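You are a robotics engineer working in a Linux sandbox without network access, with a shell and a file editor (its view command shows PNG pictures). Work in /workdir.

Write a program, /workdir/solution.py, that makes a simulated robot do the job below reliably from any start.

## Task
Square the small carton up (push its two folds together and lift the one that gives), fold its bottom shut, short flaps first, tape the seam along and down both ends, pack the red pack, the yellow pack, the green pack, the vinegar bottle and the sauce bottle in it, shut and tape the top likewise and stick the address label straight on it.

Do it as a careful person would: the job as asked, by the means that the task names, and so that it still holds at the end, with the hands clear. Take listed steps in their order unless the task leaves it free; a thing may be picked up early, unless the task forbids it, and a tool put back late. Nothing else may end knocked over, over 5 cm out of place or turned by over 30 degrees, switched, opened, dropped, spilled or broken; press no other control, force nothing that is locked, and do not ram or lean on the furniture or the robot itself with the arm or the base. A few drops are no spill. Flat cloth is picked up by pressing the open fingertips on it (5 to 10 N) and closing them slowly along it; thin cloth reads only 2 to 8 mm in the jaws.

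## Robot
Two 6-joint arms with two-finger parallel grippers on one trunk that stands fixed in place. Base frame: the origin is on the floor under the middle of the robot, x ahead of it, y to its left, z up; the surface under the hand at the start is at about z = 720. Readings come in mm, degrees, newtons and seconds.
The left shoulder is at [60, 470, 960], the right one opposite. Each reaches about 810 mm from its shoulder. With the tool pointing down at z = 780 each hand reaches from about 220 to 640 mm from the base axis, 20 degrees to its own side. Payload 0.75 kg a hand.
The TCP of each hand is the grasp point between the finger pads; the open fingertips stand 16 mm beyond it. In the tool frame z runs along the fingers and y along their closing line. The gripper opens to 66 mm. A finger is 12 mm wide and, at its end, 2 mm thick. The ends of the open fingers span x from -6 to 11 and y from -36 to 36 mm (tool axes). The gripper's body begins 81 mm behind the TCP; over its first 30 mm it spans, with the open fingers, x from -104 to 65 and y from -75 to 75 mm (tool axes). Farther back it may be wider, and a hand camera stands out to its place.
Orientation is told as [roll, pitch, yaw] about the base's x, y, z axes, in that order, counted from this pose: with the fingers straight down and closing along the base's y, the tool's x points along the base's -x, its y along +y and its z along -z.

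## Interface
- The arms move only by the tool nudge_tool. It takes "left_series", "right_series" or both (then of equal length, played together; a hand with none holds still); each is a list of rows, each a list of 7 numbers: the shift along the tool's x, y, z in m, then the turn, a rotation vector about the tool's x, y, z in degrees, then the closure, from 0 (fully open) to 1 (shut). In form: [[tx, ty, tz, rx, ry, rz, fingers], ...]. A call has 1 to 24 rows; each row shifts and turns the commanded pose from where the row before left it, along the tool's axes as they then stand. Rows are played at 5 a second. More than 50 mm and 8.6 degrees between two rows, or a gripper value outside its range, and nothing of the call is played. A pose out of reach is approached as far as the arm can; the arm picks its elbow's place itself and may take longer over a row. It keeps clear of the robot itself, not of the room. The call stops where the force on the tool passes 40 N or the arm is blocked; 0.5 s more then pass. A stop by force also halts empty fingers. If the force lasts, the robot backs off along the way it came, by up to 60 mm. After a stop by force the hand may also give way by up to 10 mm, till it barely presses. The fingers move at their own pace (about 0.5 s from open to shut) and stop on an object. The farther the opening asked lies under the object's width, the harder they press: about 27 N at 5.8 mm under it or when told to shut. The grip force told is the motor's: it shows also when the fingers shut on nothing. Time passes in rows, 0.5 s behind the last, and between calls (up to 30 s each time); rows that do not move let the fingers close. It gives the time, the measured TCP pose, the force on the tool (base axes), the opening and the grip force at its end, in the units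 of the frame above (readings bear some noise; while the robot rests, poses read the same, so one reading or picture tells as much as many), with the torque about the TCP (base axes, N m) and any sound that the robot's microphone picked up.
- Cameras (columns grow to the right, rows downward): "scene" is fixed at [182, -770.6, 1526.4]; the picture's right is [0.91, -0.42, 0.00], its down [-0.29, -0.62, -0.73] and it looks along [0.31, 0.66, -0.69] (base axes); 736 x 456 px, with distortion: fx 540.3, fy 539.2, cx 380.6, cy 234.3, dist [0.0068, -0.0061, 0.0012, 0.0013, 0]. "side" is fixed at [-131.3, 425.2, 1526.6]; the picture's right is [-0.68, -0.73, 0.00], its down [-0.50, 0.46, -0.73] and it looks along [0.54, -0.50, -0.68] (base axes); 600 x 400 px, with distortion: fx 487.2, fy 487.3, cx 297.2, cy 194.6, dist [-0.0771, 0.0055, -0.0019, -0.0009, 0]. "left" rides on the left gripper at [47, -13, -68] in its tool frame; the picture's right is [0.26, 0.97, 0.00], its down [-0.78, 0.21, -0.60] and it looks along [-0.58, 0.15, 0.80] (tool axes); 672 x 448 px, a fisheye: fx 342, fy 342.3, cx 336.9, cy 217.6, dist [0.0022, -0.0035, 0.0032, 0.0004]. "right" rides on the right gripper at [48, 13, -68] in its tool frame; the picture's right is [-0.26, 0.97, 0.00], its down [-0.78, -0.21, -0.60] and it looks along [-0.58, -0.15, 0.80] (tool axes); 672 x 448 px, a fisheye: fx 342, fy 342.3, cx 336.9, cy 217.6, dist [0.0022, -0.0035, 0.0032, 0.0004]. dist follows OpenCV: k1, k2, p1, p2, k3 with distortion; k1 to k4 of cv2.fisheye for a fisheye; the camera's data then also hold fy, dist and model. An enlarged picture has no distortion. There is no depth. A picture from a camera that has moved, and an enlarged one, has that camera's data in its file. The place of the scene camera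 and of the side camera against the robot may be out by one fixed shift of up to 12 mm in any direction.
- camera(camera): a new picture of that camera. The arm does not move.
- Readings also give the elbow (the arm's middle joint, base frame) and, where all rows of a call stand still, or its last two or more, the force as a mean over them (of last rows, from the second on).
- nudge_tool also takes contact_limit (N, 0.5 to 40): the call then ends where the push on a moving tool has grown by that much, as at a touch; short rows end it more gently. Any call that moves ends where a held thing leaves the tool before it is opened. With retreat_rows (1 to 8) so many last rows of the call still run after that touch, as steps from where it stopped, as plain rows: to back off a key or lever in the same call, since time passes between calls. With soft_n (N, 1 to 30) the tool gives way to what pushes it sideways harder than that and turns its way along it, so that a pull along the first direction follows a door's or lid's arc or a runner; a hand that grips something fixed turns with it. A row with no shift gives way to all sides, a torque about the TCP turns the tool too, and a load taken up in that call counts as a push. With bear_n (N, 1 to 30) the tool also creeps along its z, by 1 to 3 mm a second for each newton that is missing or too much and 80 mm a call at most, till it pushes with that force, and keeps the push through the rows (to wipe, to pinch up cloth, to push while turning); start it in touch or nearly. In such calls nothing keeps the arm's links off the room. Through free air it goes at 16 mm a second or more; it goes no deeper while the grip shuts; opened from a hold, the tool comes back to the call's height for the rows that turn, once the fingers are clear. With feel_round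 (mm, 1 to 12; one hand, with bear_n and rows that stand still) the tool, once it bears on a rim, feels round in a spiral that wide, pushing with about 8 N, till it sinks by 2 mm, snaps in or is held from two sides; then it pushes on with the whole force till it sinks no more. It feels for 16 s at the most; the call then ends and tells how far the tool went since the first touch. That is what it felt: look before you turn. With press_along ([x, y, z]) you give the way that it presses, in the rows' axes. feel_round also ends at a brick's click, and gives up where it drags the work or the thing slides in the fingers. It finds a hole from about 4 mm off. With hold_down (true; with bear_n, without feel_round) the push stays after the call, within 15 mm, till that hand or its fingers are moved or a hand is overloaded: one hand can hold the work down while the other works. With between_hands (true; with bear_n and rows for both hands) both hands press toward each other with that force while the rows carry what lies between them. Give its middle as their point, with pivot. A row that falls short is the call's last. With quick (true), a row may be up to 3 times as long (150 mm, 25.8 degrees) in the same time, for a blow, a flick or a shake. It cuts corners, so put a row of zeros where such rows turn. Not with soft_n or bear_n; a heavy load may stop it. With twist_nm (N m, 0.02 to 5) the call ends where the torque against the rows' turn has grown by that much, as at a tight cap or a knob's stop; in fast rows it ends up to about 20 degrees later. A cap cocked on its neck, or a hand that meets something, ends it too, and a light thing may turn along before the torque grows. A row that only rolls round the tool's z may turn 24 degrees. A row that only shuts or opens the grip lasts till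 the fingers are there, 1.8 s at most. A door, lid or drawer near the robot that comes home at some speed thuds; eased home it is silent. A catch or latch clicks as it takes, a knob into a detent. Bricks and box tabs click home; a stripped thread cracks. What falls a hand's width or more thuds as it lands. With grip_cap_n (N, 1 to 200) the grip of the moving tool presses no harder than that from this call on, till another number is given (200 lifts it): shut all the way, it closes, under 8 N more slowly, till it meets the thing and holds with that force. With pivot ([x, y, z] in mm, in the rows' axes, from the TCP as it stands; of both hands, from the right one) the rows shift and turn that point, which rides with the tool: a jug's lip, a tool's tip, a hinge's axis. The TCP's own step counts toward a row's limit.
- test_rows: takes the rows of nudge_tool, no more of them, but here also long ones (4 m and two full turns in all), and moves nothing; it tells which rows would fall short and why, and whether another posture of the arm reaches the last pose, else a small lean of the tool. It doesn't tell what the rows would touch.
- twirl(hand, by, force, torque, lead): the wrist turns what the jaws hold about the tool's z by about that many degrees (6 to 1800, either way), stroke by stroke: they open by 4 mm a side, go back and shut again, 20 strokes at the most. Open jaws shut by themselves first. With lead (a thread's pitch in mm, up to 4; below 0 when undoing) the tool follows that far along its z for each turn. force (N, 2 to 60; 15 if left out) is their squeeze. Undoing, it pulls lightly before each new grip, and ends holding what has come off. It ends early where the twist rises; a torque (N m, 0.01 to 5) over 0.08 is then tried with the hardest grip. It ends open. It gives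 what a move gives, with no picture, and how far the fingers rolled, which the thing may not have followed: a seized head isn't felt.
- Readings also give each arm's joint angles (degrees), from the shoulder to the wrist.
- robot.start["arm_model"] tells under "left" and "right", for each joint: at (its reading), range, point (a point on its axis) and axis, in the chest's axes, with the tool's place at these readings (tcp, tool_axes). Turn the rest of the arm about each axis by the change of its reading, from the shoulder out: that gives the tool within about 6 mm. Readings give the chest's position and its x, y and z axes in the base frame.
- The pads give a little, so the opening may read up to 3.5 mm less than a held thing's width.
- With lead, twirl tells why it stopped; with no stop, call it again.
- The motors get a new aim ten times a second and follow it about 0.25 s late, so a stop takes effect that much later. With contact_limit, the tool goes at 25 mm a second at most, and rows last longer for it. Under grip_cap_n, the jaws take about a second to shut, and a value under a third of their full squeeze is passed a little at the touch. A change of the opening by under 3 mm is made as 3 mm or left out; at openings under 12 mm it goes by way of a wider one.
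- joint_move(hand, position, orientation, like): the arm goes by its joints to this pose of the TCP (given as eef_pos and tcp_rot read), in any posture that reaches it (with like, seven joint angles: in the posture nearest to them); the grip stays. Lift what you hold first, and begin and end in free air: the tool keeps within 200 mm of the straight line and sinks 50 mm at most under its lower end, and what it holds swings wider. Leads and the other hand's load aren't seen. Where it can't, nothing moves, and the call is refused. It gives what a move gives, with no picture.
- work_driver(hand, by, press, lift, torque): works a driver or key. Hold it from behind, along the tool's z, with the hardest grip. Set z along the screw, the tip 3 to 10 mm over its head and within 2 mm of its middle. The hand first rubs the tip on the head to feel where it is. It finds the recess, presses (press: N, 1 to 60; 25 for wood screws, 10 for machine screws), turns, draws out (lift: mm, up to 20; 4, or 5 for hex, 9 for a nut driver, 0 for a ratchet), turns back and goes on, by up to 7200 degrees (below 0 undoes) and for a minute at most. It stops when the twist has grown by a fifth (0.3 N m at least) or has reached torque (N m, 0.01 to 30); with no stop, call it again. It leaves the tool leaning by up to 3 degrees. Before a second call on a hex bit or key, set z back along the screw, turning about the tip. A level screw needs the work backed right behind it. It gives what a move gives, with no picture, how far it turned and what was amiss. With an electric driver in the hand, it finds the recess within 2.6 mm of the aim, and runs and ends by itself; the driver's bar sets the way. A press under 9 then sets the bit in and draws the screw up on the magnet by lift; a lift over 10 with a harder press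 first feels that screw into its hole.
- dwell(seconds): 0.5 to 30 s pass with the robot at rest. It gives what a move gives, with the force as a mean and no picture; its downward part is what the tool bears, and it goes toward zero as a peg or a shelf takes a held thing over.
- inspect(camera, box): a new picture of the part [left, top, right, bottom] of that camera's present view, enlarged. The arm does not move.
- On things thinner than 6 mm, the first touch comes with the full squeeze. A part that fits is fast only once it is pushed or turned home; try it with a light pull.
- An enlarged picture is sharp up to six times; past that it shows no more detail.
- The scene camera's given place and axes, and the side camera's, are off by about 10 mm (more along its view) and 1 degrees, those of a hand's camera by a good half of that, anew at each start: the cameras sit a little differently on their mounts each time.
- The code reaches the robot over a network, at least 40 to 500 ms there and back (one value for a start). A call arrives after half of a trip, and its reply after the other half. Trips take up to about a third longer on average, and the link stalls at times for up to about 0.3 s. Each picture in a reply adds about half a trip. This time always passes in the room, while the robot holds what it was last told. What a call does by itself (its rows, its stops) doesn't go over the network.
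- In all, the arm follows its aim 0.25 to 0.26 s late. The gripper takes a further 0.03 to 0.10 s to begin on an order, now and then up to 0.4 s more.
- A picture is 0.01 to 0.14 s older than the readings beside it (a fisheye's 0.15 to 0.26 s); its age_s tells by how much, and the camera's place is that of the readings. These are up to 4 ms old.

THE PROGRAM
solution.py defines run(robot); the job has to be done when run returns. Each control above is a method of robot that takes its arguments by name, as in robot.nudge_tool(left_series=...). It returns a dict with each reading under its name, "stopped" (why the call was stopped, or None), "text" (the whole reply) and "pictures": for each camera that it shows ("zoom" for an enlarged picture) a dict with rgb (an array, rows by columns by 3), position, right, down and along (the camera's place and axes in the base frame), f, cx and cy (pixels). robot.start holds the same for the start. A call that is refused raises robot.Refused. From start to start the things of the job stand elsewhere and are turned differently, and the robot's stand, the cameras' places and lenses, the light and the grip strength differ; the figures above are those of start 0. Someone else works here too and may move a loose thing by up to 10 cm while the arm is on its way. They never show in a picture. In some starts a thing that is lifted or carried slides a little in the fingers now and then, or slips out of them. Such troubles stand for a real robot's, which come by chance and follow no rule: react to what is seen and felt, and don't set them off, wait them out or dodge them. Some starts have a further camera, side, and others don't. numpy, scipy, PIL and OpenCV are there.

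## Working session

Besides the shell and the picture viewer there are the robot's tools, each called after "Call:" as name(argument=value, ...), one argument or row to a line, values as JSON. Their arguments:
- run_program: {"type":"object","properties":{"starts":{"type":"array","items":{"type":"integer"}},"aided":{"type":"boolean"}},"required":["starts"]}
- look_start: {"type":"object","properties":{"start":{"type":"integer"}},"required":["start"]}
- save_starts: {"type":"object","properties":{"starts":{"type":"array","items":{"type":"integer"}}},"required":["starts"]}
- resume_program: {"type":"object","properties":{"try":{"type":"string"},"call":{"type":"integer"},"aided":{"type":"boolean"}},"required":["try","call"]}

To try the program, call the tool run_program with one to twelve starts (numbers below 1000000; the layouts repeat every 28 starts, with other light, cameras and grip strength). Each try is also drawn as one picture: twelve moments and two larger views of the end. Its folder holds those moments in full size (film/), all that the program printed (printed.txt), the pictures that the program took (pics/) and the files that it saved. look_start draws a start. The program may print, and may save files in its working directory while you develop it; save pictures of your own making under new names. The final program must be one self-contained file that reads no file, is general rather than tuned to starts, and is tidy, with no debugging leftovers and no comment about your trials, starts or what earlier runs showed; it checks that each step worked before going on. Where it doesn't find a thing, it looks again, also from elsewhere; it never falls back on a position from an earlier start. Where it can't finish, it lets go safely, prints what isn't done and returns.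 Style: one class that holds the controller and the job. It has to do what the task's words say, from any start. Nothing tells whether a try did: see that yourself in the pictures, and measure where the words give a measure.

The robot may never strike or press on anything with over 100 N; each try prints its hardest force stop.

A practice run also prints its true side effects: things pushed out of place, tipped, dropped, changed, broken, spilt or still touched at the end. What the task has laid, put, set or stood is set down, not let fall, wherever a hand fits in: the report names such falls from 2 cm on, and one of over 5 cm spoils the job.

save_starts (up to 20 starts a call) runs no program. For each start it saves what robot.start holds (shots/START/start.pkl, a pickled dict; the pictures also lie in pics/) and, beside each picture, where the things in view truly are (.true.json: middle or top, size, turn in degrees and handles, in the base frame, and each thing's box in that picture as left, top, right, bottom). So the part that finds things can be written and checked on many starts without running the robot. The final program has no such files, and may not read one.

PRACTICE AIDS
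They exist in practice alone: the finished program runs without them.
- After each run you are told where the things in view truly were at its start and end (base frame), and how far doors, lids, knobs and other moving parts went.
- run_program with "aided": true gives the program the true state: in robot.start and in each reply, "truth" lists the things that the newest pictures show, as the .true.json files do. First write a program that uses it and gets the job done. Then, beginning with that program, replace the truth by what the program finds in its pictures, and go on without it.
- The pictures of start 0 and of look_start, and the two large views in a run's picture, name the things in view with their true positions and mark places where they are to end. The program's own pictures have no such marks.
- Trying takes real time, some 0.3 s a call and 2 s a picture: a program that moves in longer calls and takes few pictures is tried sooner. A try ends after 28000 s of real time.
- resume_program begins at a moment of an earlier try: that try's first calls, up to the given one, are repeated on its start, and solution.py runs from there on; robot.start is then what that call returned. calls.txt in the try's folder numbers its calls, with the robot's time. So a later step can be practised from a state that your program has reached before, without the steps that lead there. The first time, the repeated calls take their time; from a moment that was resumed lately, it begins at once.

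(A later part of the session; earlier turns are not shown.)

Call:
run_program(
  starts=[116,125,132],
  aided=true,
)

```text
start 116: the program ran to its end; ended at 184 s after 121 calls; force stops 0; side effects: none; picture: runs/105_start116/film.png
truly, at the start (base frame, mm): small carton middle [386.0, -14.0, 722.0], turned -86.0 degrees; red pack middle [443.0, 307.0, 782.0], turned -105.0 degrees; small carton inside top [324.0, -18.0, 798.0], turned -86.0 degrees; yellow pack middle [516.0, 291.0, 782.0], turned -102.0 degrees; green pack middle [590.0, 275.0, 782.0], turned -99.0 degrees; vinegar bottle middle [452.0, 207.0, 772.0], turned -102.0 degrees; sauce bottle middle [540.0, 189.0, 772.0], turned -102.0 degrees; address label middle [433.0, -372.0, 795.0], turned -75.0 degrees; small carton front bottom flap middle [280.0, -20.0, 722.0], turned to 0.0 degrees (shut 90.0, open 0.0); small carton left wall middle [384.0, 21.0, 728.0], turned to 2.0 degrees (shut 90.0, open 0.0); small carton back wall middle [396.0, -163.0, 731.0], turned to 178.0 degrees (shut 90.0, open 0.0); small carton left bottom flap middle [282.0, 15.0, 728.0], turned to 0.0 degrees (shut 90.0, open 0.0); small carton back bottom flap middle [289.0, -170.0, 731.0], turned to 0.0 degrees (shut 90.0, open 0.0); small carton right wall middle [398.0, -199.0, 724.0], turned to 2.0 degrees (shut 90.0, open 0.0); small carton right bottom flap middle [296.0, -205.0, 724.0], turned to -0.0 degrees (shut 90.0, open 0.0); small carton front top flap middle [492.0, -7.0, 722.0], turned to 0.0 degrees (shut 90.0, open 0.0)
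truly, at the end (base frame, mm): small carton middle [332.0, -148.0, 722.0], turned -90.0 degrees; red pack middle [443.0, 307.0, 782.0], turned -105.0 degrees; small carton inside top [270.0, -147.0, 798.0], turned -90.0 degrees; yellow pack middle [516.0, 291.0, 782.0], turned -102.0 degrees; green pack middle [590.0, 275.0, 782.0], turned -99.0 degrees; vinegar bottle middle [452.0, 207.0, 772.0], turned -102.0 degrees; sauce bottle middle [540.0, 189.0, 772.0], turned -102.0 degrees; address label middle [433.0, -372.0, 795.0], turned -75.0 degrees; small carton right wall middle [332.0, -257.0, 799.0], turned to 91.6 degrees (shut 90.0, open 0.0); small carton back wall middle [332.0, -143.0, 875.0], turned to 88.4 degrees (shut 90.0, open 0.0); small carton left wall middle [332.0, -34.0, 799.0], turned to 91.6 degrees (shut 90.0, open 0.0); small carton right top flap middle [434.0, -257.0, 799.0], turned to 0.0 degrees (shut 90.0, open 0.0); small carton left top flap middle [435.0, -34.0, 799.0], turned to 0.0 degrees (shut 90.0, open 0.0); small carton back top flap middle [438.0, -143.0, 875.0], turned to 0.0 degrees (shut 90.0, open 0.0); small carton right bottom flap middle [229.0, -257.0, 799.0], turned to 0.0 degrees (shut 90.0, open 0.0); small carton left bottom flap middle [230.0, -33.0, 799.0], turned to 0.0 degrees (shut 90.0, open 0.0)
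truly, parts that move: small carton front bottom flap turns from 90 (shut) to 0 (open) degrees: 0 at the start, 0 to 0 on the way, 0 at the end; small carton left wall turns from 90 (shut) to 0 (open) degrees: 2 at the start, 2 to 135 on the way, 91.6 at the end; small carton back wall turns from 90 (shut) to 0 (open) degrees: 178 at the start, 45 to 178 on the way, 88.4 at the end; small carton left bottom flap turns from 90 (shut) to 0 (open) degrees: 0 at the start, 0 to 0 on the way, 0 at the end; small carton back bottom flap turns from 90 (shut) to 0 (open) degrees: 0 at the start, 0 to 0 on the way, 0 at the end; small carton right wall turns from 90 (shut) to 0 (open) degrees: 2 at the start, 2 to 135 on the way, 91.6 at the end; small carton right bottom flap turns from 90 (shut) to 0 (open) degrees: -0 at the start, -0 to -0 on the way, 0 at the end; small carton front top flap turns from 90 (shut) to 0 (open) degrees: 0 at the start, 0 to 0.1 on the way, 0.1 at the end

start 125: the program ran to its end; ended at 188 s after 97 calls; force stops 0; side effects: none; picture: runs/105_start125/film.png
truly, at the start (base frame, mm): small carton middle [396.0, 50.0, 722.0], turned -91.0 degrees; red pack middle [400.0, 326.0, 782.0], turned 91.0 degrees; small carton inside top [334.0, 52.0, 798.0], turned -91.0 degrees; yellow pack middle [325.0, 320.0, 782.0], turned 94.0 degrees; green pack middle [250.0, 314.0, 782.0], turned 97.0 degrees; vinegar bottle middle [363.0, 418.0, 772.0], turned 94.0 degrees; sauce bottle middle [273.0, 411.0, 772.0], turned 94.0 degrees; address label middle [442.0, -327.0, 795.0], turned -86.0 degrees; small carton front bottom flap middle [289.0, 53.0, 722.0], turned to 0.0 degrees (shut 90.0, open 0.0); small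 carton left bottom flap middle [294.0, 88.0, 728.0], turned to 0.0 degrees (shut 90.0, open 0.0); small carton back bottom flap middle [286.0, -97.0, 731.0], turned to 0.0 degrees (shut 90.0, open 0.0); small carton left wall middle [396.0, 85.0, 728.0], turned to 2.0 degrees (shut 90.0, open 0.0); small carton back wall middle [392.0, -100.0, 731.0], turned to 178.0 degrees (shut 90.0, open 0.0); small carton right bottom flap middle [289.0, -132.0, 724.0], turned to -0.0 degrees (shut 90.0, open 0.0); small carton right wall middle [391.0, -135.0, 724.0], turned to 2.0 degrees (shut 90.0, open 0.0); small carton left top flap middle [499.0, 83.0, 728.0], turned to 0.0 degrees (shut 90.0, open 0.0)
truly, at the end (base frame, mm): small carton middle [389.0, -94.0, 722.0], turned -91.0 degrees; red pack middle [400.0, 326.0, 782.0], turned 91.0 degrees; small carton inside top [327.0, -93.0, 798.0], turned -91.0 degrees; yellow pack middle [325.0, 320.0, 782.0], turned 94.0 degrees; green pack middle [250.0, 314.0, 782.0], turned 97.0 degrees; vinegar bottle middle [363.0, 418.0, 772.0], turned 94.0 degrees; sauce bottle middle [273.0, 411.0, 772.0], turned 94.0 degrees; address label middle [442.0, -327.0, 795.0], turned -86.0 degrees; small carton left wall middle [391.0, 21.0, 799.0], turned to 91.8 degrees (shut 90.0, open 0.0); small carton back wall middle [389.0, -89.0, 875.0], turned to 88.2 degrees (shut 90.0, open 0.0); small carton right wall middle [388.0, -203.0, 799.0], turned to 91.8 degrees (shut 90.0, open 0.0); small carton left top flap middle [493.0, 19.0, 799.0], turned to 0.0 degrees (shut 90.0, open 0.0); small carton back top flap middle [495.0, -90.0, 875.0], turned to 0.0 degrees (shut 90.0, open 0.0); small carton right top flap middle [490.0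, -204.0, 799.0], turned to -0.0 degrees (shut 90.0, open 0.0); small carton left bottom flap middle [288.0, 22.0, 799.0], turned to 0.0 degrees (shut 90.0, open 0.0); small carton back bottom flap middle [283.0, -87.0, 875.0], turned to 0.0 degrees (shut 90.0, open 0.0)
truly, parts that move: small carton front bottom flap turns from 90 (shut) to 0 (open) degrees: 0 at the start, 0 to 0.2 on the way, 0.2 at the end; small carton left bottom flap turns from 90 (shut) to 0 (open) degrees: 0 at the start, 0 to 0 on the way, 0 at the end; small carton back bottom flap turns from 90 (shut) to 0 (open) degrees: 0 at the start, 0 to 0 on the way, 0 at the end; small carton left wall turns from 90 (shut) to 0 (open) degrees: 2 at the start, 2 to 135 on the way, 91.8 at the end; small carton back wall turns from 90 (shut) to 0 (open) degrees: 178 at the start, 45 to 178 on the way, 88.2 at the end; small carton right bottom flap turns from 90 (shut) to 0 (open) degrees: -0 at the start, -0 to -0 on the way, -0 at the end; small carton right wall turns from 90 (shut) to 0 (open) degrees: 2 at the start, 2 to 135 on the way, 91.8 at the end; small carton left top flap turns from 90 (shut) to 0 (open) degrees: 0 at the start, 0 to 0 on the way, 0 at the end

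start 132: the program ran to its end; ended at 224 s after 115 calls; force stops 0; side effects: none; picture: runs/105_start132/film.png
truly, at the start (base frame, mm): red pack middle [467.0, 227.0, 782.0], turned -5.0 degrees; small carton inside top [385.0, -30.0, 798.0], turned -101.0 degrees; yellow pack middle [470.0, 302.0, 782.0], turned -2.0 degrees; green pack middle [472.0, 377.0, 782.0], turned 1.0 degrees; vinegar bottle middle [563.0, 254.0, 772.0], turned -2.0 degrees; sauce bottle middle [566.0, 344.0, 772.0], turned -2.0 degrees; address label middle [385.0, -375.0, 795.0], turned -88.0 degrees; small carton left bottom flap middle [352.0, 12.0, 728.0], turned to 0.0 degrees (shut 90.0, open 0.0); small carton front bottom flap middle [341.0, -22.0, 722.0], turned to 0.0 degrees (shut 90.0, open 0.0); small carton back bottom flap middle [312.0, -169.0, 731.0], turned to 0.0 degrees (shut 90.0, open 0.0); small carton left wall middle [452.0, -8.0, 728.0], turned to 2.0 degrees (shut 90.0, open 0.0); small carton right bottom flap middle [309.0, -204.0, 724.0], turned to -0.0 degrees (shut 90.0, open 0.0); small carton back wall middle [417.0, -189.0, 731.0], turned to 178.0 degrees (shut 90.0, open 0.0); small carton right wall middle [410.0, -224.0, 724.0], turned to 2.0 degrees (shut 90.0, open 0.0); small carton left top flap middle [553.0, -27.0, 728.0], turned to 0.0 degrees (shut 90.0, open 0.0); small carton front top flap middle [550.0, -62.0, 722.0], turned to 0.0 degrees (shut 90.0, open 0.0)
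truly, at the end (base frame, mm): small carton middle [402.0, -114.0, 722.0], turned -74.0 degrees; red pack middle [467.0, 227.0, 782.0], turned -5.0 degrees; small carton inside top [342.0, -131.0, 798.0], turned -74.0 degrees; yellow pack middle [470.0, 302.0, 782.0], turned -2.0 degrees; green pack middle [472.0, 377.0, 782.0], turned 1.0 degrees; vinegar bottle middle [563.0, 254.0, 772.0], turned -2.0 degrees; sauce bottle middle [566.0, 344.0, 772.0], turned -2.0 degrees; address label middle [385.0, -375.0, 795.0], turned -88.0 degrees; small carton back top flap middle [503.0, -81.0, 875.0], turned to 0.0 degrees (shut 90.0, open 0.0); small carton left top flap middle [469.0, 24.0, 799.0], turned to 0.0 degrees (shut 90.0, open 0.0); small carton back wall middle [401.0, -110.0, 875.0], turned to 88.2 degrees (shut 90.0, open 0.0); small carton left wall middle [371.0, -4.0, 799.0], turned to 91.8 degrees (shut 90.0, open 0.0); small carton right wall middle [432.0, -220.0, 799.0], turned to 91.8 degrees (shut 90.0, open 0.0); small carton right bottom flap middle [334.0, -248.0, 799.0], turned to -0.0 degrees (shut 90.0, open 0.0); small carton back bottom flap middle [299.0, -139.0, 875.0], turned to 0.0 degrees (shut 90.0, open 0.0); label feeder middle [411.0, -374.0, 757.0], turned -88.0 degrees
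truly, parts that move: small carton left bottom flap turns from 90 (shut) to 0 (open) degrees: 0 at the start, 0 to 0 on the way, 0 at the end; small carton front bottom flap turns from 90 (shut) to 0 (open) degrees: 0 at the start, 0 to 0.1 on the way, 0.1 at the end; small carton back bottom flap turns from 90 (shut) to 0 (open) degrees: 0 at the start, 0 to 0 on the way, 0 at the end; small carton left wall turns from 90 (shut) to 0 (open) degrees: 2 at the start, 2 to 135 on the way, 91.8 at the end; small carton right bottom flap turns from 90 (shut) to 0 (open) degrees: -0 at the start, -0 to -0 on the way, -0 at the end; small carton back wall turns from 90 (shut) to 0 (open) degrees: 178 at the start, 45 to 178 on the way, 88.2 at the end; small carton right wall turns from 90 (shut) to 0 (open) degrees: 2 at the start, 2 to 135 on the way, 91.8 at the end; small carton left top flap turns from 90 (shut) to 0 (open) degrees: 0 at the start, 0 to 0 on the way, 0 at the end
```

```bash
cd /workdir; grep -v '^      ' runs/105_start132/log.txt | cut -c1-200; cat src/m_find.py src/m_hold.py src/m_job.py src/m_pack.py
```

```text
== 0 finding the things call 0 t 0 cpu 1
agreeing 2490
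   saw flat carton [36, 40, 41] 0.49 at [ 433 -114  720] -100 err [ 0.3  2.1 -0. ] 0.8
   saw card [36, 40, 41] 0.25 at [ 655 -272  724] 7
   saw tray [36, 40, 41] 0.46 at [509 306 722] -1
   saw label [36, 40, 41] 0.45 at [ 389 -372  797] -87 err [4.2 2.7 2.1] 0.9
   saw gun [36, 40, 41] 0.33 at [ 506 -517  723] 13 err [3.7 3.8 3.2] 0.9
   saw red pack [36, 40, 41] 0.41 at [466 233 724] 176 err [-0.7  5.6 -1.6] 0.6
   saw yellow pack [36, 40, 41] 0.21 at [468 308 725] -1 err [-1.9  6.3 -0.9] 1.4
   saw green pack [36, 40, 41] 0.35 at [470 383 725] 2 err [-2.1  6.  -1.3] 1.0
   saw vinegar bottle [36, 40, 41] 0.32 at [563 260 726] 0 err [-0.1  6.5  0.2] 0.0
   saw sauce bottle [36, 40, 41] 0.27 at [565 350 725] 0 err [-1.4  6.  -1.2] 0.0
zero [ 0.2  0.5 -0.8 -2.3  2.3  0. ] [ 0.7  0.4 -0.9 -0.4 -0.3  2.7]
== 1 squaring the carton up call 41 t 62 cpu 33
plan 18 [384.6 -44.1] -76 {'left': (0, 150, -1), 'right': (0, 150, -1)}
   saw flat carton [47, 48] 0.40 at [ 429 -114  720] -99 moved [-4.2 -0.7 -0.4] 0.9 err [-5.1  1.6 -0.4] 1.7
   saw flat carton [61, 62] 0.45 at [387 -48 719] -74 moved [ 2.1 -3.9 -1.2] 2.3 err [-0.1  0.1 -1.2] 1.1
plan 14 [386.7 -48. ] -74 {'left': (0, 150, -1), 'right': (0, 150, -1)}
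   saw flat carton [66, 67] 0.38 at [391 -48 722] -74 moved [4.1 0.3 3. ] -0.5 err [4.6 0.6 1.7] 0.6
   saw box [114, 115] 0.27 at [ 404 -108  801] -74 moved [-5.   5.1  2.5] 0.3 err [2.  6.3 3.9] -0.1 sh -1 [-1 -2  0 -1 -2 -2  0 -1] | lw:92 rw:92
== end call 115 t 223 cpu 44
    # ------------------------------------------------------------------ finding things

    def model(self, name, changes=np.zeros(9)):
        if name != 'box':
            return MODELS[name]
        return box_model(self.shear + changes[0], self.flaps + changes[1:].reshape(2, 4))

    def fit(self, name, views, guess, slack, spread=None):
        """A thing's pose near a guess, the changes to its shape, and the support that the pictures give them.

        The thing may shift and turn on the table by about `slack`, or else by `spread` along and about its own axes.
        """
        def placed(numbers):
            return guess @ pose(numbers[:3], rot(numbers[3:6]))

        def shape(numbers):
            return [(colour, place(placed(numbers), part)) for colour, part in self.model(name, numbers[6:])]

        if not views:
            return guess, np.zeros(9), 0.0
        up, loose = np.abs(guess[2, :3]).round(), np.zeros(9)
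        if spread is None:
            spread = np.r_[slack * (1 - up) + 2 * up, slack / 2 * up * (name not in BOTTLES)]
        if name == 'box':
            loose = np.r_[5 * (self.flaps.max() < 30), np.interp(self.flaps.ravel(), [20, 50, 80, 89], [2, 8, 4, 0])]
        corners = np.concatenate([part for _, part in shape(np.zeros(15))])
        numbers, support = fit_outline(best_views(views, corners), shape, np.r_[spread, loose])
        return placed(numbers), numbers[6:], support

    def adopt(self, name, T, changes, support):
        """Believes a fit if the pictures support it well enough."""
        expected = name == 'box' and near(self.things[name], T)
        if support < LEAST_SUPPORT[name] * (0.55 if expected else 1):
            return False
        self.things[name], self.support = T, support
        if name == 'box':
            self.note_form(self.shear + changes[0], self.flaps + changes[1:].reshape(2, 4))
        if name in ATTACHED:
            self.things[ATTACHED[name][0]] = T @ pose(ATTACHED[name][1])
        return True

    def find(self, name, views, middle, reach):
        """Searches pictures for a thing within a reach (x, y) of a place, and where it was last seen."""
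        if name == 'box':
            return self.find_box(views, reach)
        last = self.things.get(name, level(*middle, TABLE + STANDS_AT.get(name, 0), 0))
        guesses = candidates(views, MODELS[name], last[2, 3], middle, reach, YAWS[name])
        if name in self.things:
            period = ALIKE_AT.get(name, 360)
            guesses = [last] + [T @ level(0, 0, 0, period * round((yaw_of(last) - yaw_of(T)) / period)) for T in guesses]
        return self.adopt(name, *likeliest([self.fit(name, views, T, 5) for T in guesses], name in self.things))

    def find_box(self, views, reach):
        """Searches for the box in any of the ways that it may now lie or stand, and its upper flaps may be folded."""
        box, shear, flaps, fits = self.things['box'], self.shear, self.flaps, []
        for roll, fold in itertools.product(self.rolls, [None, *self.folds]):
            if fold:
                self.note_flaps(*fold)
            turned_box = self.box_way(box, (*box[:2, 3], yaw_of(box)), roll, 2)[1][-1]
            R = rot(Z, -yaw_of(box)) @ turned_box[:3, :3]
            bulk = [('card', self.box_points(999) @ R.T * [1, 1, 0.3])]
            guesses = candidates(views, bulk, turned_box[2, 3], box[:2, 3], reach, yaw_of(box) + np.arange(-40, 41, 4), 3)
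            for guess in (turned_box, *(guesses @ pose(R=R))):
                T, changes, support = self.fit('box', views, guess, 9)
                fits.append((T, changes + np.r_[self.shear - shear, (self.flaps - flaps).ravel()], support))
            self.note_form(shear, flaps)
        return self.adopt('box', *likeliest(fits, len(self.rolls) == 1))

    def look_for(self, name, *hands, about=None):
        """Looks for a thing where it was last seen, from one side after another. Returns the pictures that show it."""
        size, middle = self.shapes[name]
        target, views = place(self.things[name], middle) if about is None else about, []
        for turn, height, far in ((0, 50, 1), (50, 65, 1.1), (-40, 60, 1.25), (20, 78, 1.4)):
            views += self.look(target, far * (190 + 0.6 * max(size)), {h: SIDE[h] * (92 + turn) for h in hands}, height)
            if len(views) > 1 and self.find(name, views[-3:], target[:2], (130 * far, 130 * far)):
                return views[-3:]
        raise Trouble(f'the {name} is not to be seen')

    def confirm(self, name, *hands):
        """Corrects a thing's place from where the hands are. In doubt it is looked at from farther off."""
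        last, postures, openings = self.things[name], {h: self.goal[h] for h in hands}, dict(self.opening)
        if self.find(name, self.photos(*hands), last[:2, 3], (110, 110)) and near(last, self.things[name]):
            if name == 'box' and len(hands) == 1:
                self.things[name] = between(last, self.things[name], 2)[0]
            return
        self.things[name] = last
        self.look_for(name, *hands)
        if not near(last, self.things[name]):
            raise Trouble(f'the {name} has been moved')
        self.travel(postures, openings)

    def find_table_edge(self, views):
        """The line where the grey floor ends and the coloured table begins."""
        x, y = np.arange(80, 520, 2.0), np.arange(-550, 300, 10.0)
        rgb = seen_at(views, np.stack(np.meshgrid(x, y, [TABLE], indexing='ij'), axis=-1)[:, :, 0])
        rise = ndimage.gaussian_filter1d(vote(np.tanh((rgb[..., 0] - 1.3 * rgb[..., 2]) / 15)), 4, axis=0, order=1)
        yaws = np.arange(-15, 15.1, 0.5)
        scores = np.array([ndimage.map_coordinates(rise, np.broadcast_arrays(
            (x[:, None] - x[0] - tan(yaw) * y) / 2, np.arange(len(y))), order=1).mean(1) for yaw in yaws])
        k, i = np.unravel_index(scores.argmax(), scores.shape)
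        self.things['far side'] = level(x[i], 0, TABLE, yaws[k])

    def balance(self, views):
        """Takes each camera's colour cast out of its pictures, by the colour that it gives the flat carton."""
        points = place(self.things['flat carton'], block_points((-150, 150), (-110, 110), (9, 9), 40))
        for hand in HANDS:
            own = [view for view in views if view['hand'] == hand]
            self.gains[hand] = self.gains[hand] * CARD_RGB / np.nanmedian(seen_at(own, points), axis=(0, 1))
            for view in own:
                view['image'] = past_fingers(view, self.gains[hand])

    def find_all(self, views):
        def search(name, middle, reach):
            if not self.find(name, views, middle, reach):
                self.look_for(name, 'left' if middle[1] > 0 else 'right', about=np.r_[middle, TABLE + 50])

        search('flat carton', (430, -100), (200, 300))
        self.balance(views)
        self.find_table_edge(views)
        self.find('card', views, place(self.things['far side'], (400, -270, 0))[:2], (90, 250))
        for name, middle in (('tray', (450, 250)), ('label', (480, -350)), ('gun', (500, -450))):
            search(name, middle, (220, 280))
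        for name in PACKS + BOTTLES:
            search(name, self.things['tray'][:2, 3], (160, 160))
    # ------------------------------------------------------------------ holding things

    def seize(self, hand, name, grip, points, widths):
        """Shuts a hand on a thing. `grip` is the tool's pose in its frame; the jaws have to stop within `widths`."""
        self.drive({hand: [self.goal[hand]] * 5}, opening={hand: 0})
        self.note(('gripped', name, self.reply[hand + '_width']), [hand])  # dev
        if not widths[0] <= self.reply[hand + '_width'] <= widths[1]:
            self.drive({hand: [self.goal[hand]] * 4}, opening={hand: 36})
            raise Trouble(f'the {name} is not in the jaws')
        self.taken[hand], self.held[hand] = (name, self.things.pop(name), grip, widths[0]), place(inv(grip), points)

    def put(self, hand, spot, height):
        """Brings what a hand holds down to a spot from a height, sets it down and draws the hand up again."""
        name, _, grip, _ = self.taken[hand]
        target = spot @ grip
        self.travel({hand: pose(height * Z) @ target})
        self.settle({hand: pose(height * Z) @ target})
        self.inhand(hand)  # dev
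        self.move({hand: pose(22 * Z) @ target}, step=14, free=True)
        if (self.tool(hand) - self.wanted(hand))[2, 3] > 9:
            raise Trouble(f'something is in the way of the {name}')
        self.settle({hand: pose(18 * Z) @ target})
        self.touch_down(hand)
        if self.has_lost(hand):
            raise Trouble(f'the {name} has slipped from the jaws')
        target[2, 3] = self.tool(hand)[2, 3] - 1
        self.load[hand] = NO_LOAD
        self.move({hand: target}, rows=2)
        self.note(('down', round(target[2, 3] - (spot @ grip)[2, 3])), [hand])  # dev
        self.drive({hand: [self.goal[hand]] * 4}, opening={hand: OPENING if name == 'gun' else 34})
        self.forget(hand, spot)
        self.move({hand: pose(24 * Z) @ target}, step=8)
        self.move({hand: pose(max(60, height - 90) * Z) @ target}, step=20, free=True)

    def has_lost(self, hand):
        """Whether what a hand held is gone. It is then taken to lie under the hand."""
        name, home, grip, least = self.taken[hand]
        if self.reply[hand + '_width'] >= least:
            return False
        T = self.tool(hand) @ inv(grip)
        self.forget(hand, level(*T[:2, 3], TABLE, yaw_of(home if name == 'gun' else T)))
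        return True

    def forget(self, hand, spot):
        """Notes that what a hand held is now at a spot."""
        self.things[self.taken.pop(hand)[0]] = spot
        self.load[hand], self.held[hand] = NO_LOAD, np.zeros((0, 3))

    def put_back(self, hand):
        if not self.has_lost(hand):
            self.put(hand, self.taken[hand][1], 60)

    def let_go(self):
        """Ends all pushing, draws the hands back and sets down what they hold."""
        steps = [lambda: self.move({h: self.tool(h) for h in HANDS}, rows=3, push=dict.fromkeys(HANDS, NO_PUSH))]
        steps += [lambda h=h: self.draw_back(h) for h in HANDS]
        steps += [lambda h=h: self.put_back(h) for h in self.taken] + [lambda h=h: self.rest(h) for h in HANDS]
        for step in steps:
            try:
                step()
            except (Trouble, self.robot.Refused) as trouble:
                print('While letting go:', trouble)

    def draw_back(self, hand):
        """Takes a hand out of close quarters by the straight way that gives most room."""
        T, bend = self.wanted(hand), np.sign(self.goal[hand][4])
        ways = [inverse(hand, between(T, pose(far * unit(way)) @ T, 8), bend)
                for far in (70, 35) for way in (Z - T[:3, 2], Z, -T[:3, 2], Z + SIDE[hand] * Y, Z - X)]
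        ways = [way for way in ways if joint_room(way) > -8]
        if ways:
            self.drive({hand: max(ways, key=lambda way: self.clearance({hand: way}, self.obstacles()).clip(max=25).sum())})
    # ------------------------------------------------------------------ the job

    def survey(self):
        """Looks over the table with both hand cameras, calibrates the arms from the pictures and finds the things."""
        views = []
        for postures in SURVEY:
            self.swing(dict(zip(HANDS, np.array(postures, float))))
            self.drive({h: [self.goal[h]] for h in HANDS})
            views += self.photos(*HANDS)
        if self.calibrate(views) < 200:
            raise Trouble('the cameras show too little to calibrate the arms')
        for view in views:
            view['image'] = past_fingers(view, self.gains[view['hand']])
        self.find_all(views)

    def steps(self):
        """The parts of the job, and the things that each needs to look for anew if it has to be tried again."""
        return [('finding the things', self.survey, ()),
                ('squaring the carton up', self.square_up, ('flat carton', 'box')),
                ('standing it bottom up', lambda: self.stand_box(-1), ('box',)),
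                ('folding the bottom', self.fold_flaps, ('flaps',)),
                ('taping the bottom', self.tape_seam, ('flaps', 'gun')),
                ('turning the carton upright', lambda: self.stand_box(1), ('box',)),
                *((f'packing the {name}', lambda name=name: self.pack(name), ('box', name)) for name in STOWAGE),
                ('folding the top', self.fold_flaps, ('flaps',)),
                ('taping the top', self.tape_seam, ('flaps', 'gun')),
                ('sticking the label on', self.stick_label, ('box',)),
                ('drawing the hands clear', self.rest, ())]

    def look_again(self, name):
        """Looks for a thing anew; for the box's upper flaps, at all the angles at which they may have been left."""
        self.folds = [(0, 0), (55, 0), (87, 29), (87, 52), (90, 90)] if name == 'flaps' else []
        name = 'box' if self.folds else name
        if name in self.things:
            self.look_for(name, *(HANDS if name in ('flat carton', 'box') else
                                  ['left' if self.things[name][1, 3] > 0 else 'right']))
            self.rest()
        self.folds = []

    def attempt(self, title, step, needs):
        """Does a step; if it fails, lets go, looks again and tries anew. False if that is no use."""
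        for again in range(4):
            try:
                for hand in list(self.taken):
                    self.put_back(hand)
                for name in needs if again else ():
                    self.look_again(name)
                step()
                return True
            except (Trouble, self.robot.Refused) as trouble:
                print(f'Trouble in {title}: {trouble}')
                self.let_go()
        return False

    def work(self):
        steps = self.steps()
        while steps and self.attempt(*steps[0]):
            del steps[0]
        print('Not done: ' + ', '.join(title for title, _, _ in steps) if steps else 'The carton is packed and labelled.')
    # ------------------------------------------------------------------ packing

    def top_grip(self, name, lean, offset=0, side=1):
        """Tool pose in a thing's frame, with the fingertips on a pack's header or a bottle's cap."""
        height = self.shapes[name][0][2] + (1 if name in PACKS else 3)
        return pose((-offset, 0, height), axes(-Z - X * tan(lean), x=side * X))

    def grip_room(self, hand, name, places, grip, spare=0):
        """How well a hand fits in on a thing at these places, for each way round that it can be taken."""
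        turns = pose(R=rot(Z, np.arange(0, 360, 180 if name in PACKS else 30)))
        tools = np.asarray(places)[..., None, :, :] @ turns @ grip
        farther = spare * unit(tools[..., :3, 3] - [60, 470 * SIDE[hand], 800])
        paths = np.stack([tools, pose(55 * Z + farther) @ tools], axis=-3)
        return ease(hand, paths, hand_points(36, 8), self.obstacles(name)), turns

    def plan_relay(self, name, hand, taking):
        """How well a hand can bring a thing to where the right one can take it with a grip; its own grip; that place."""
        grips = [(self.grip_room(hand, name, self.things[name], grip, 8)[0].max(), lean, grip)
                 for lean in (0, 15, 30, 45) for side in (1, -1) for grip in [self.top_grip(name, lean, 0, side)]]
        grips, best = [grip for grip in grips if grip[0] > 0], (-np.inf,)
        if not grips:
            return best
        spots = np.array([level(x, y, TABLE, yaw) for x in range(230, 560, 20)
                          for y in (range(-80, 190, 20) if hand == 'left' else range(-400, 130, 25))
                          for yaw in (range(0, 180, 30) if name in PACKS else (0,))])
        size = np.array(self.shapes[name][0]) / 2
        feet = place(spots, block_points((-size[0], size[0]), (-size[1], size[1]), (8, 9), 18))
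        free = np.minimum(distance(feet, self.obstacles(name, 'table')) - 8, self.inland(feet).min(1) - 12)
        spots, free = spots[free > 0], free[free > 0]
        free = np.minimum(free, self.grip_room('right', name, spots, taking, 14)[0].max(1))
        spots, free = spots[free > 0], free[free > 0]
        for here, lean, grip in grips if len(spots) else ():
            there, turns = self.grip_room(hand, name, spots, grip, 8)
            score = np.minimum(np.minimum(there, free[:, None]), min(here, 24) - 0.1)
            score = score * (1 - lean / 200) + 0.02 * (np.minimum(there, 40) + free[:, None])
            spot, turn = np.unravel_index(score.argmax(), score.shape)
            if score.max() > best[0]:
                best = (score.max(), grip, spots[spot] @ turns[turn])
        return best

    def bring_in_reach(self, name, taking):
        """Sets a thing where the right hand can take it with a grip. From afar, that takes a turn by each hand."""
        for relays_left in (3, 2, 1, 0):
            if self.grip_room('right', name, self.things[name], taking)[0].max() > 4:
                return
            best = (0,)
            for hand, then, cost in (('left', taking, 0), ('right', taking, 0), ('left', self.top_grip(name, 45), 0.7)):
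                if best[0] < 10:
                    score, *way = self.plan_relay(name, hand, then)
                    best = max(best, (score * (1 - cost), hand, *way), key=lambda relay: relay[0])
            if not (best[0] and relays_left):
                break
            _, hand, grip, spot = best
            print(name, 'relay', hand, round(_), spot[:2, 3], round(yaw_of(spot)))  # dev
            self.pick(hand, name, grip)
            self.put(hand, spot, 40)
            if hand == 'left':
                self.rest(hand)
        raise Trouble(f'there is no room to hand the {name} over')

    def pick(self, hand, name, grip):
        """Takes a thing from above and lifts it."""
        room, turns = self.grip_room(hand, name, self.things[name], grip)
        self.things[name] = self.things[name] @ turns[room.argmax()]
        thing = self.hover(name, {hand: pose(47 * Z) @ grip}, 36)
        self.settle({hand: pose(22 * Z) @ thing @ grip}, tolerance=2)
        self.settle({hand: thing @ grip})
        size, middle = np.array(self.shapes[name])
        self.seize(hand, name, grip, block_points(*np.column_stack([middle - size / 2, middle + size / 2]), 24),
                   (1.5, 9) if name in PACKS else (16, 24))
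        self.shift({hand: 24 * Z}, step=6)
        self.shift({hand: 20 * Z}, step=10)

    def pack(self, name):
        """Stands a thing in the box with the right hand. The left one's camera makes sure that the box is still there."""
        u, w, tilt, lean, offset = STOWAGE[name]
        taking = self.top_grip(name, lean, offset)
        stowed = pose((u, w, -64 + abs(tilt) / 3), rot(Y, tilt) @ rot(Z, -90))
        self.bring_to_station()
        self.bring_in_reach(name, taking)
        self.pick('right', name, taking)
        self.travel({'right': pose(222 * Z) @ self.frame('box') @ stowed @ taking})
        lookout = self.viewpoint('left', self.things['box'][:3, 3] + 40 * Z, 350, 92, 50)
        if lookout is not None and self.route({'left': lookout}, self.obstacles()):
            self.travel({'left': lookout})
        self.confirm('box', 'left')
        self.put('right', self.frame('box') @ stowed, 222)
        self.packed_check(name)  # dev
        del self.things[name]
        self.rest()
```

```bash
cd /workdir && cat src/e_models.py src/m_plan.py
```

```text
def cuboid(x, y, z):
    return np.array(list(itertools.product(x, y, z)), float)


def turned(x, y, *rings):
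    """Corners of a round body with rings (radius, height) about an upright axis."""
    return np.array([(x + r * cos(a), y + r * sin(a), z) for r, z in rings for a in range(0, 360, 20)])


# Middle and spread of each colour, as log(red / green), log(green / blue) and log brightness.
COLOURS = {'card': ((0.19, 0.34, 4.9), (0.10, 0.13, 0.7)), 'red': ((0.82, 0.12, 4.7), (0.25, 0.16, 0.7)),
           'yellow': ((0.13, 1.0, 5.25), (0.13, 0.45, 0.45)), 'green': ((-0.5, 0.45, 4.6), (0.2, 0.2, 0.7)),
           'white': ((0, 0.02, 5.5), (0.08, 0.1, 0.5)), 'grey': ((0, 0.02, 5.1), (0.07, 0.1, 0.5)),
           'dark': ((-0.1, -0.05, 4.1), (0.12, 0.16, 0.5)), 'tape': ((0.42, 0.8, 4.7), (0.13, 0.3, 0.7)),
           'vinegar': ((0.6, 0.85, 4.3), (0.16, 0.3, 0.6)), 'sauce': ((1.0, 0.65, 4.3), (0.2, 0.3, 0.6))}
CARD_RGB = np.array([188, 156, 111])
# What each thing looks like: convex parts, each a colour and its corners in the thing's frame.
LABEL = [('white', cuboid((-38.2, 38.2), (-57.2, 57.2), (-0.3, 0.3)))]
MODELS = {**{name: [(name.split()[0], cuboid((-35.2, 35.2), (-2.8, 2.8), (93, 112)))] for name in PACKS},
          **{name: [(cap, turned(0, 0, (10.3, 78), (10.3, 92))),
                    (name.split()[0], turned(0, 0, (15.6, 48), (15.6, 59), (10, 74)))]
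             for name, cap in zip(BOTTLES, ('white', 'red'))},
          'tray': [('grey', cuboid((-100, 100), (-125, 125), (9, 14)))],
          'card': [('grey', cuboid((0, 70), (-215, 215), (0, 2)))],
          'flat carton': [('card', cuboid((-183, 183), (-143.5, 143.5), (6, 12)))],
          'stuck label': LABEL, 'label': LABEL + [('dark', cuboid((-58.7, 58.7), (-23, 83), (-73.5, -2)))],
          'gun': [('red', cuboid((-148, -21), (-27.2, -6.8), (15, 42.5))),
                  ('red', turned(40, 8, (35.8, 51), (35.8, 53))), ('tape', turned(40, 8, (54.4, 4.5), (54.4, 51))),
                  ('tape', turned(140.5, -49.5, (13.5, 4.5), (13.5, 51)))]}
# The height of each thing's frame over the table, the turns at which it is sought, the support that its outline needs,
# and what goes with it.
STANDS_AT = {**dict.fromkeys(PACKS + BOTTLES, 6), 'label': 75}
YAWS = {**dict.fromkeys(PACKS + ('tray',), np.arange(0, 180, 5)), **dict.fromkeys(BOTTLES, [0]),
        **dict.fromkeys(('gun', 'label'), np.arange(-180, 180, 5)),
        'flat carton': np.arange(-140, -39, 3), 'card': np.arange(-24, 31, 3)}
ALIKE_AT = {**dict.fromkeys(PACKS + ('tray',), 180), **dict.fromkeys(BOTTLES, 1)}
LEAST_SUPPORT = {**dict.fromkeys(PACKS, 0.18), **dict.fromkeys(BOTTLES, 0.11), 'tray': 0.25, 'card': 0.12,
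                 'flat carton': 0.26, 'label': 0.25, 'gun': 0.14, 'box': 0.18}
ATTACHED = {'label': ('feeder', (0, 28, -75)), 'card': ('card top', (0, 0, 0))}


def box_model(shear, flaps):
    """Walls and flaps of the box. `flaps` holds the folding angles at the top and at the bottom, short flaps first."""
    corners = np.array([(-110, 75, 0), (110, 75, 0), (110, -75, 0), (-110, -75, 0)], float)
    corners[:, :2] += np.outer([-1, -1, 1, 1], [75 * sin(shear), 75 - 75 * cos(shear)])
    parts = []
    for k, (a, b) in enumerate(corners[[(3, 0), (1, 2), (0, 1), (2, 3)], :]):
        wall, half, hinge = pose((a + b) / 2, axes(Z, x=b - a)), length(b - a) / 2, 64 if k < 2 else 68
        parts.append(place(wall, cuboid((-half, half), (-1.5, 1.5), (-hinge, hinge))))
        for up, angles in zip((1, -1), flaps):
            flap = wall @ pose(up * hinge * Z, rot(X, up * angles[k]))
            parts.append(place(flap, cuboid((4 - half, half - 4), (-1.5, 1.5), (0, 75 * up))))
    return [('card', part) for part in parts]


def likeness(rgb, colour):
    """How well colours match a named one, from 0 to 1."""
    logs, (middle, spread) = np.log(rgb + np.float32(10)), np.array(COLOURS[colour], np.float32)
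    shade = np.stack([logs[..., 0] - logs[..., 1], logs[..., 1] - logs[..., 2], logs.mean(-1)], axis=-1)
    return np.exp(-0.5 * (((shade - middle) / spread) ** 2).sum(-1))


def past_fingers(view, gains=1):
    """A hand's picture, balanced by gains where it is not blown out, with NaN where its own fingers are."""
    mask, points = np.zeros(view['rgb'].shape[:2], np.uint8), finger_points(view['opening'])
    for finger in np.split(points[np.argsort(points[:, 1])], 2):
        cv2.fillConvexPoly(mask, cv2.convexHull(pixels(view, place(view['tool'], finger)).astype(np.int32)), 1)
    rgb = np.where(view['rgb'] > 250, 255, np.minimum(view['rgb'] * gains, 255))
    return np.where(cv2.dilate(mask, np.ones((11, 11), np.uint8))[..., None], np.nan, rgb).astype(np.float32)


def seen_at(views, points):
    """The colour at which each picture shows points; NaN where it doesn't, or only from very low down."""
    colours = np.array([sample(view['image'], pixels(view, points)) for view in views])
    colours[np.array([unit(view['pose'][:3, 3] - points)[..., 2] < 0.45 for view in views])] = np.nan
    return colours


def vote(values):
    """Mean over the pictures that show a place; it counts for less where few do."""
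    return np.nansum(values, axis=0) / (np.sum(~np.isnan(values), axis=0) + 0.3)


def candidates(views, model, height, middle, reach, yaws, count=4):
    """Level poses within a reach (x, y) of a place where a model's tops have their colours and their rims do not."""
    corners = np.concatenate([part for _, part in model])
    radius = length(corners[:, :2]).max()
    step = np.clip(radius / 40, 2, 4)
    rim, n = int(3 + radius / step / 8), int(radius / step * 1.13 + 5)
    x, y = (c + step * np.arange(-n - r // step, n + r // step + 1) for c, r in zip(middle, reach))
    scores = np.zeros((len(yaws), len(x), len(y)), np.float32)
    for colour, part in model:
        top = part[:, 2].max() - min(np.ptp(part[:, 2]) / 2, 3 if len(part) < 40 else 99)
        points = np.stack(np.meshgrid(x, y, [height + top], indexing='ij'), axis=-1)[:, :, 0]
        match = vote(likeness(seen_at(views, points), colour)).astype(np.float32)
        for score, yaw in zip(scores, yaws):
            inside = np.zeros((2 * n + 1, 2 * n + 1), np.uint8)
            foot = (part @ rot(Z, yaw).T)[:, 1::-1] / step + n
            cv2.fillConvexPoly(inside, cv2.convexHull(foot.round().astype(np.int32)), 1)
            around = ndimage.binary_dilation(inside, iterations=rim) - inside.astype(float)
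            score += cv2.filter2D(match, -1, inside / inside.sum() - around / around.sum())
    best, found = scores.max(0)[n:-n, n:-n], []
    for _ in range(count):
        i, j = np.unravel_index(best.argmax(), best.shape)
        found.append(level(x[i + n], y[j + n], height, yaws[scores[:, i + n, j + n].argmax()]))
        best[np.hypot(*np.ogrid[-i:best.shape[0] - i, -j:best.shape[1] - j]) * step < 20] = -1
    return np.array(found)


def outline(parts, eye):
    """Points in sight on the outlines of convex parts: for each its part, two corners and its share of the second."""
    hulls, rows, first = [ConvexHull(part) for part in parts], [], 0
    corners = np.concatenate(parts)
    spacing = np.clip(np.ptp(corners, axis=0).max() / 30, 3, 10)
    for k, hull in enumerate(hulls):
        facing = hull.equations @ [*eye, 1] > 0
        for face, opposite in zip(*np.nonzero(facing[:, None] & ~facing[hull.neighbors])):
            a, b = first + np.delete(hull.simplices[face], opposite)
            n = round(length(corners[a] - corners[b]) / spacing + 0.2)
            rows += [(k, a, b, (i + 0.5) / n) for i in range(n)]
        first += len(hull.points)
    rows = np.array(rows).reshape(-1, 4)
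    (part, a, b), share = rows[:, :3].T.astype(int), rows[:, 3:]
    rays = corners[a] + share * (corners[b] - corners[a]) - eye
    clear = np.ones(len(rays), bool)
    for hull in hulls:
        rate = rays @ hull.equations[:, :3].T + 1e-9
        cut = -(hull.equations @ [*eye, 1] + 0.5) / rate
        entry, leave = np.where(rate < 0, cut, 0).max(1), np.where(rate > 0, cut, 9).min(1)
        clear &= (entry > leave) | (entry > 1 - 3 / length(rays))
    return part[clear], a[clear], b[clear], share[clear]


def edge_evidence(view, model, changes, reach):
    """For points on a model's outline in a picture: how much each place across it looks like that outline, how far
    each of the changes to the corners moves it (pixels), and the pixels to the mm."""
    parts, eye = [part for _, part in model], view['pose'][:3, 3]
    part, a, b, share = outline(parts, eye)
    if not len(part):
        return np.zeros((0, 4 * reach + 1)), np.zeros((0, len(changes))), np.zeros(0)
    corners = np.concatenate(parts)
    points = corners[a] + share * (corners[b] - corners[a])
    rgb, uv, normal = cross_sections(view, view['image'], points, unit(corners[b] - corners[a]), reach)
    flip = ((pixels(view, np.array([p.mean(0) for p in parts]))[part] - uv) * normal).sum(1) > 0
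    rgb[flip], normal[flip] = rgb[flip, ::-1], -normal[flip]
    match = np.zeros(rgb.shape[:2])
    for k, (colour, _) in enumerate(model):
        match[part == k] = likeness(rgb[part == k], colour)
    slope = length(ndimage.gaussian_filter1d(rgb, 1.4, axis=1, order=1))
    inside, outside = (ndimage.shift(match, (0, k), order=0, mode='nearest') for k in (4, -4))
    evidence = np.nan_to_num(slope / (slope + 5) * (0.15 + 0.85 * inside) * (1 - 0.4 * outside))
    moved = points + changes[:, a] + share * (changes[:, b] - changes[:, a])
    effect = ((pixels(view, moved) - uv) * normal).sum(-1).T
    shown = ~np.isnan(slope[:, slope.shape[1] // 2])
    return evidence[shown], effect[shown], view['focal'][0] / length(points - eye)[shown]


def best_trial(evidence, effect):
    """The change of the numbers that brings most of an outline onto its evidence, by random search."""
    chance, state, middle = np.random.default_rng(0), np.zeros(effect.shape[1]), evidence.shape[1] // 2
    for size in (1.2, 1.2, 1, 0.7, 0.5, 0.3, 0.2):
        moves = chance.normal(size=(900, len(state))) * (chance.random((900, len(state))) < 3 / len(state))
        trials = np.vstack([state, state + size * moves])
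        spots = np.clip((2 * trials @ effect.T + middle + 0.5).astype(int), 0, 2 * middle)
        state = trials[(evidence[np.arange(len(evidence)), spots].mean(1) - 0.002 * (trials ** 2).sum(1)).argmax()]
    return state


def fit_outline(views, shape, spread):
    """Fits a model, shape(numbers), to pictures. The numbers lie about zero with the given spreads.

    Returns them, and how well the outline then stands out (0 to about 0.7).
    """
    def corners(numbers):
        return np.concatenate([part for _, part in shape(numbers)])

    steps = np.diag(spread)[np.flatnonzero(spread)]
    state = np.zeros(len(steps))
    for reach, width in ((48, 0), (14, 2), (8, 1.2), (6, 1), (6, 1)):
        now = state @ steps
        changes = np.array([corners(now + step / 20) for step in steps]) - corners(now)
        evidence, effect, scale = (np.concatenate(v) for v in
                                   zip(*[edge_evidence(view, shape(now), changes, reach) for view in views]))
        if len(evidence) < 8:
            return now, 0.0
        if not width:
            broad = ndimage.maximum_filter1d(evidence, 3, axis=1)
            state = best_trial(ndimage.gaussian_filter1d(broad, 1 + 2 * scale.mean(), axis=1), 20 * effect)
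            continue
        effect, width, step = 20 * effect, np.maximum(width * scale, 1.5), 0 * state
        miss, height = peaks(evidence * np.exp(-0.08 * (np.arange(-reach, reach + 0.1, 0.5) / width[:, None]) ** 2))
        for _ in range(4):
            weight = height ** 2 / (1 + ((miss - effect @ step) / width * 1.5) ** 2) / scale ** 2
            step = np.linalg.solve(effect.T * weight @ effect + np.eye(len(steps)), effect.T @ (weight * miss) - state)
        state = state + step
    return state @ steps, np.sum(height * np.exp(-0.5 * ((miss - effect @ step) / width) ** 2)) / (len(miss) + 15)


def best_views(views, points, count=5):
    """The pictures that show most of these points from near by."""
    shown = np.mean(~np.isnan(seen_at(views, points)[..., 0]), axis=1)
    worth = shown / [length(view['pose'][:3, 3] - points.mean(0)) for view in views]
    return [views[k] for k in np.argsort(-worth)[:count]]


def likeliest(fits, favour_first):
    """The best supported of some fits, with an edge for the one that was expected."""
    return fits[np.argmax([fit[2] * (1.15 if favour_first and k == 0 else 1) for k, fit in enumerate(fits)])]


def near(A, B):
    distance, angle = gap(A, B)
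    return distance < 14 and angle < 7
    # ------------------------------------------------------------------ getting about

    def obstacles(self, *but):
        """Blocks for the furniture and for all known things but the named ones."""
        blocks = [ROBOT_STAND] + ([] if 'table' in but else [TABLE_TOP])
        return blocks + [block(T, *self.shapes[name]) for name, T in self.things.items() if name not in but]

    def frame(self, name):
        """A thing's level frame."""
        return level(*self.things[name][:3, 3], yaw_of(self.things[name]))

    def inland(self, points):
        """How far points lie behind the table's near edge."""
        return place(inv(self.things['far side']), points)[..., 0]

    def clearance(self, paths, blocks):
        """Least room along joint paths, at each step, to the blocks and between the arms."""
        rooms = [apart(*(paths.get(h, self.goal[h]) for h in HANDS)) - 5]
        for hand, q in paths.items():
            points = np.concatenate([hand_points(self.opening[hand]), self.held[hand]])
            forearm = arm_balls(hand, q)[0][..., 5:10, :]
            rooms += [distance(place(forward(hand, q), points), blocks), distance(forearm, blocks, 100.0) - 42]
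        return np.min(rooms, axis=0)

    def raised(self, hand, q, height):
        """A posture above the given one, drawn toward the shoulder as far as the reach needs."""
        T = forward(hand, q)
        back = unit([60 - T[0, 3], 470 * SIDE[hand] - T[1, 3], 0])
        for pull in range(0, 160, 20):
            high = inverse(hand, pose(height * Z + pull * back) @ T, np.sign(q[4]))
            if joint_room(high[None]) > 4:
                return high
        return q

    def route(self, postures, blocks):
        """A roomy way through joint space, as a list of postures for all the hands; None if there is none.

        A few plain ways are tried first; then the best of them is bent at random, as long as that helps.
        """
        hands, chance = list(postures), np.random.default_rng(0)

        def judge(stops):
            path = np.concatenate([np.linspace(a, b, 16) for a, b in zip(stops, stops[1:])])
            room = self.clearance({h: path[:, k] for k, h in enumerate(hands)}, blocks)
            gone = np.r_[0, np.cumsum(np.abs(np.diff(path, axis=0)).max(axis=(1, 2)))]
            lack = np.minimum(22, np.minimum(room[0] + gone, room[-1] + gone[-1] - gone)) - room
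            return max(lack.max(), 4) + np.maximum(lack - 4, 0).mean(), room.min() - min(room[0], room[-1], 9), stops

        start, end, best = [self.goal[h] for h in hands], [postures[h] for h in hands], (np.inf,)
        for rest, first, last in sorted(itertools.product((0, 1), (0, 70, 160), (0, 70, 160)), key=np.count_nonzero):
            stops = [start, [self.raised(h, q, first) for h, q in zip(hands, start)], [REST] * len(hands),
                     [self.raised(h, q, last) for h, q in zip(hands, end)], end]
            best = min(best, judge(np.array(stops)[np.flatnonzero([1, first, rest, last, 1])]), key=lambda way: way[0])
            if best[0] < 4.5:
                break
        for spread in np.linspace(12, 3, 250):
            if best[0] < 9:
                break
            stops = best[2].copy()
            if len(stops) < 5:
                k = chance.integers(1, len(stops))
                stops = np.insert(stops, k, (stops[k - 1] + stops[k]) / 2, axis=0)
            k = chance.integers(1, len(stops) - 1)
            stops[k] = np.clip(chance.normal(stops[k], spread), LOW + [10, 10, 22, 10, 10, 10], HIGH - 10)
            best = min(best, judge(stops), key=lambda way: way[0])
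        return [dict(zip(hands, stop)) for stop in best[2][1:]] if best[1] > -3 else None

    def travel(self, targets, opening=None):
        """Brings hands to poses or postures by a clear way."""
        postures = {h: np.asarray(T, float) if np.ndim(T) == 1 else inverse(h, T) for h, T in targets.items()}
        if np.isnan(list(postures.values())).any():
            raise Trouble('a place is out of reach')
        stops = self.route(postures, self.obstacles())
        if stops is None and len(postures) > 1:
            return [self.travel({h: q}, opening) for h, q in
                    sorted(postures.items(), key=lambda item: self.route(dict([item]), self.obstacles()) is None)]
        if stops is None:
            raise Trouble('no clear way for the ' + next(iter(postures)) + ' arm')
        for stop in stops:
            self.swing(stop, opening=opening if stop is stops[-1] else None)

    def settle(self, targets, tolerance=1.0, tries=3):
        """Moves in free air, then takes out what the readings show to be left."""
        self.move(targets, step=12, free=True)
        for _ in range(tries):
            off = {h: T for h, T in targets.items() if gap(self.tool(h), T)[0] > tolerance}
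            if not off:
                break
            self.move(off, free=True)

    def touch_down(self, *hands):
        """Lowers hands in short steps till they, or what they hold, rest on something within 36 mm."""
        self.shift(dict.fromkeys(hands, -6 * Z), rows=2)
        free = {h: np.clip((self.tool(h) - self.wanted(h))[2, 3], -2, 1) + self.load[h][0] / 2 for h in hands}
        for _ in range(10):
            self.shift(dict.fromkeys(hands, -3 * Z))
            self.note('touch', hands)  # dev
            hands = [h for h in hands if (self.tool(h) - self.wanted(h))[2, 3] < free[h] + 2.6]
            if not hands:
                return
        raise Trouble('there is nothing to rest on')

    def hover(self, name, targets, opening):
        """Brings hands to poses, given in a thing's level frame, and makes sure from there where the thing is."""
        self.travel({h: self.frame(name) @ T for h, T in targets.items()}, opening=dict.fromkeys(targets, opening))
        self.settle({h: self.frame(name) @ T for h, T in targets.items()}, tolerance=2)
        self.confirm(name, *targets)
        return self.frame(name)

    def come_down(self, targets, height, opening):
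        """Brings hands to poses in free air from straight above."""
        above = {h: pose(height * Z) @ T for h, T in targets.items()}
        self.travel(above, opening=dict.fromkeys(targets, opening))
        self.settle(above, tolerance=2)
        self.settle(targets, tolerance=2)

    def rest(self, *hands):
        self.travel({h: REST for h in hands or HANDS}, opening={h: OPENING for h in hands or HANDS
                                                                if not len(self.held[h])})
```

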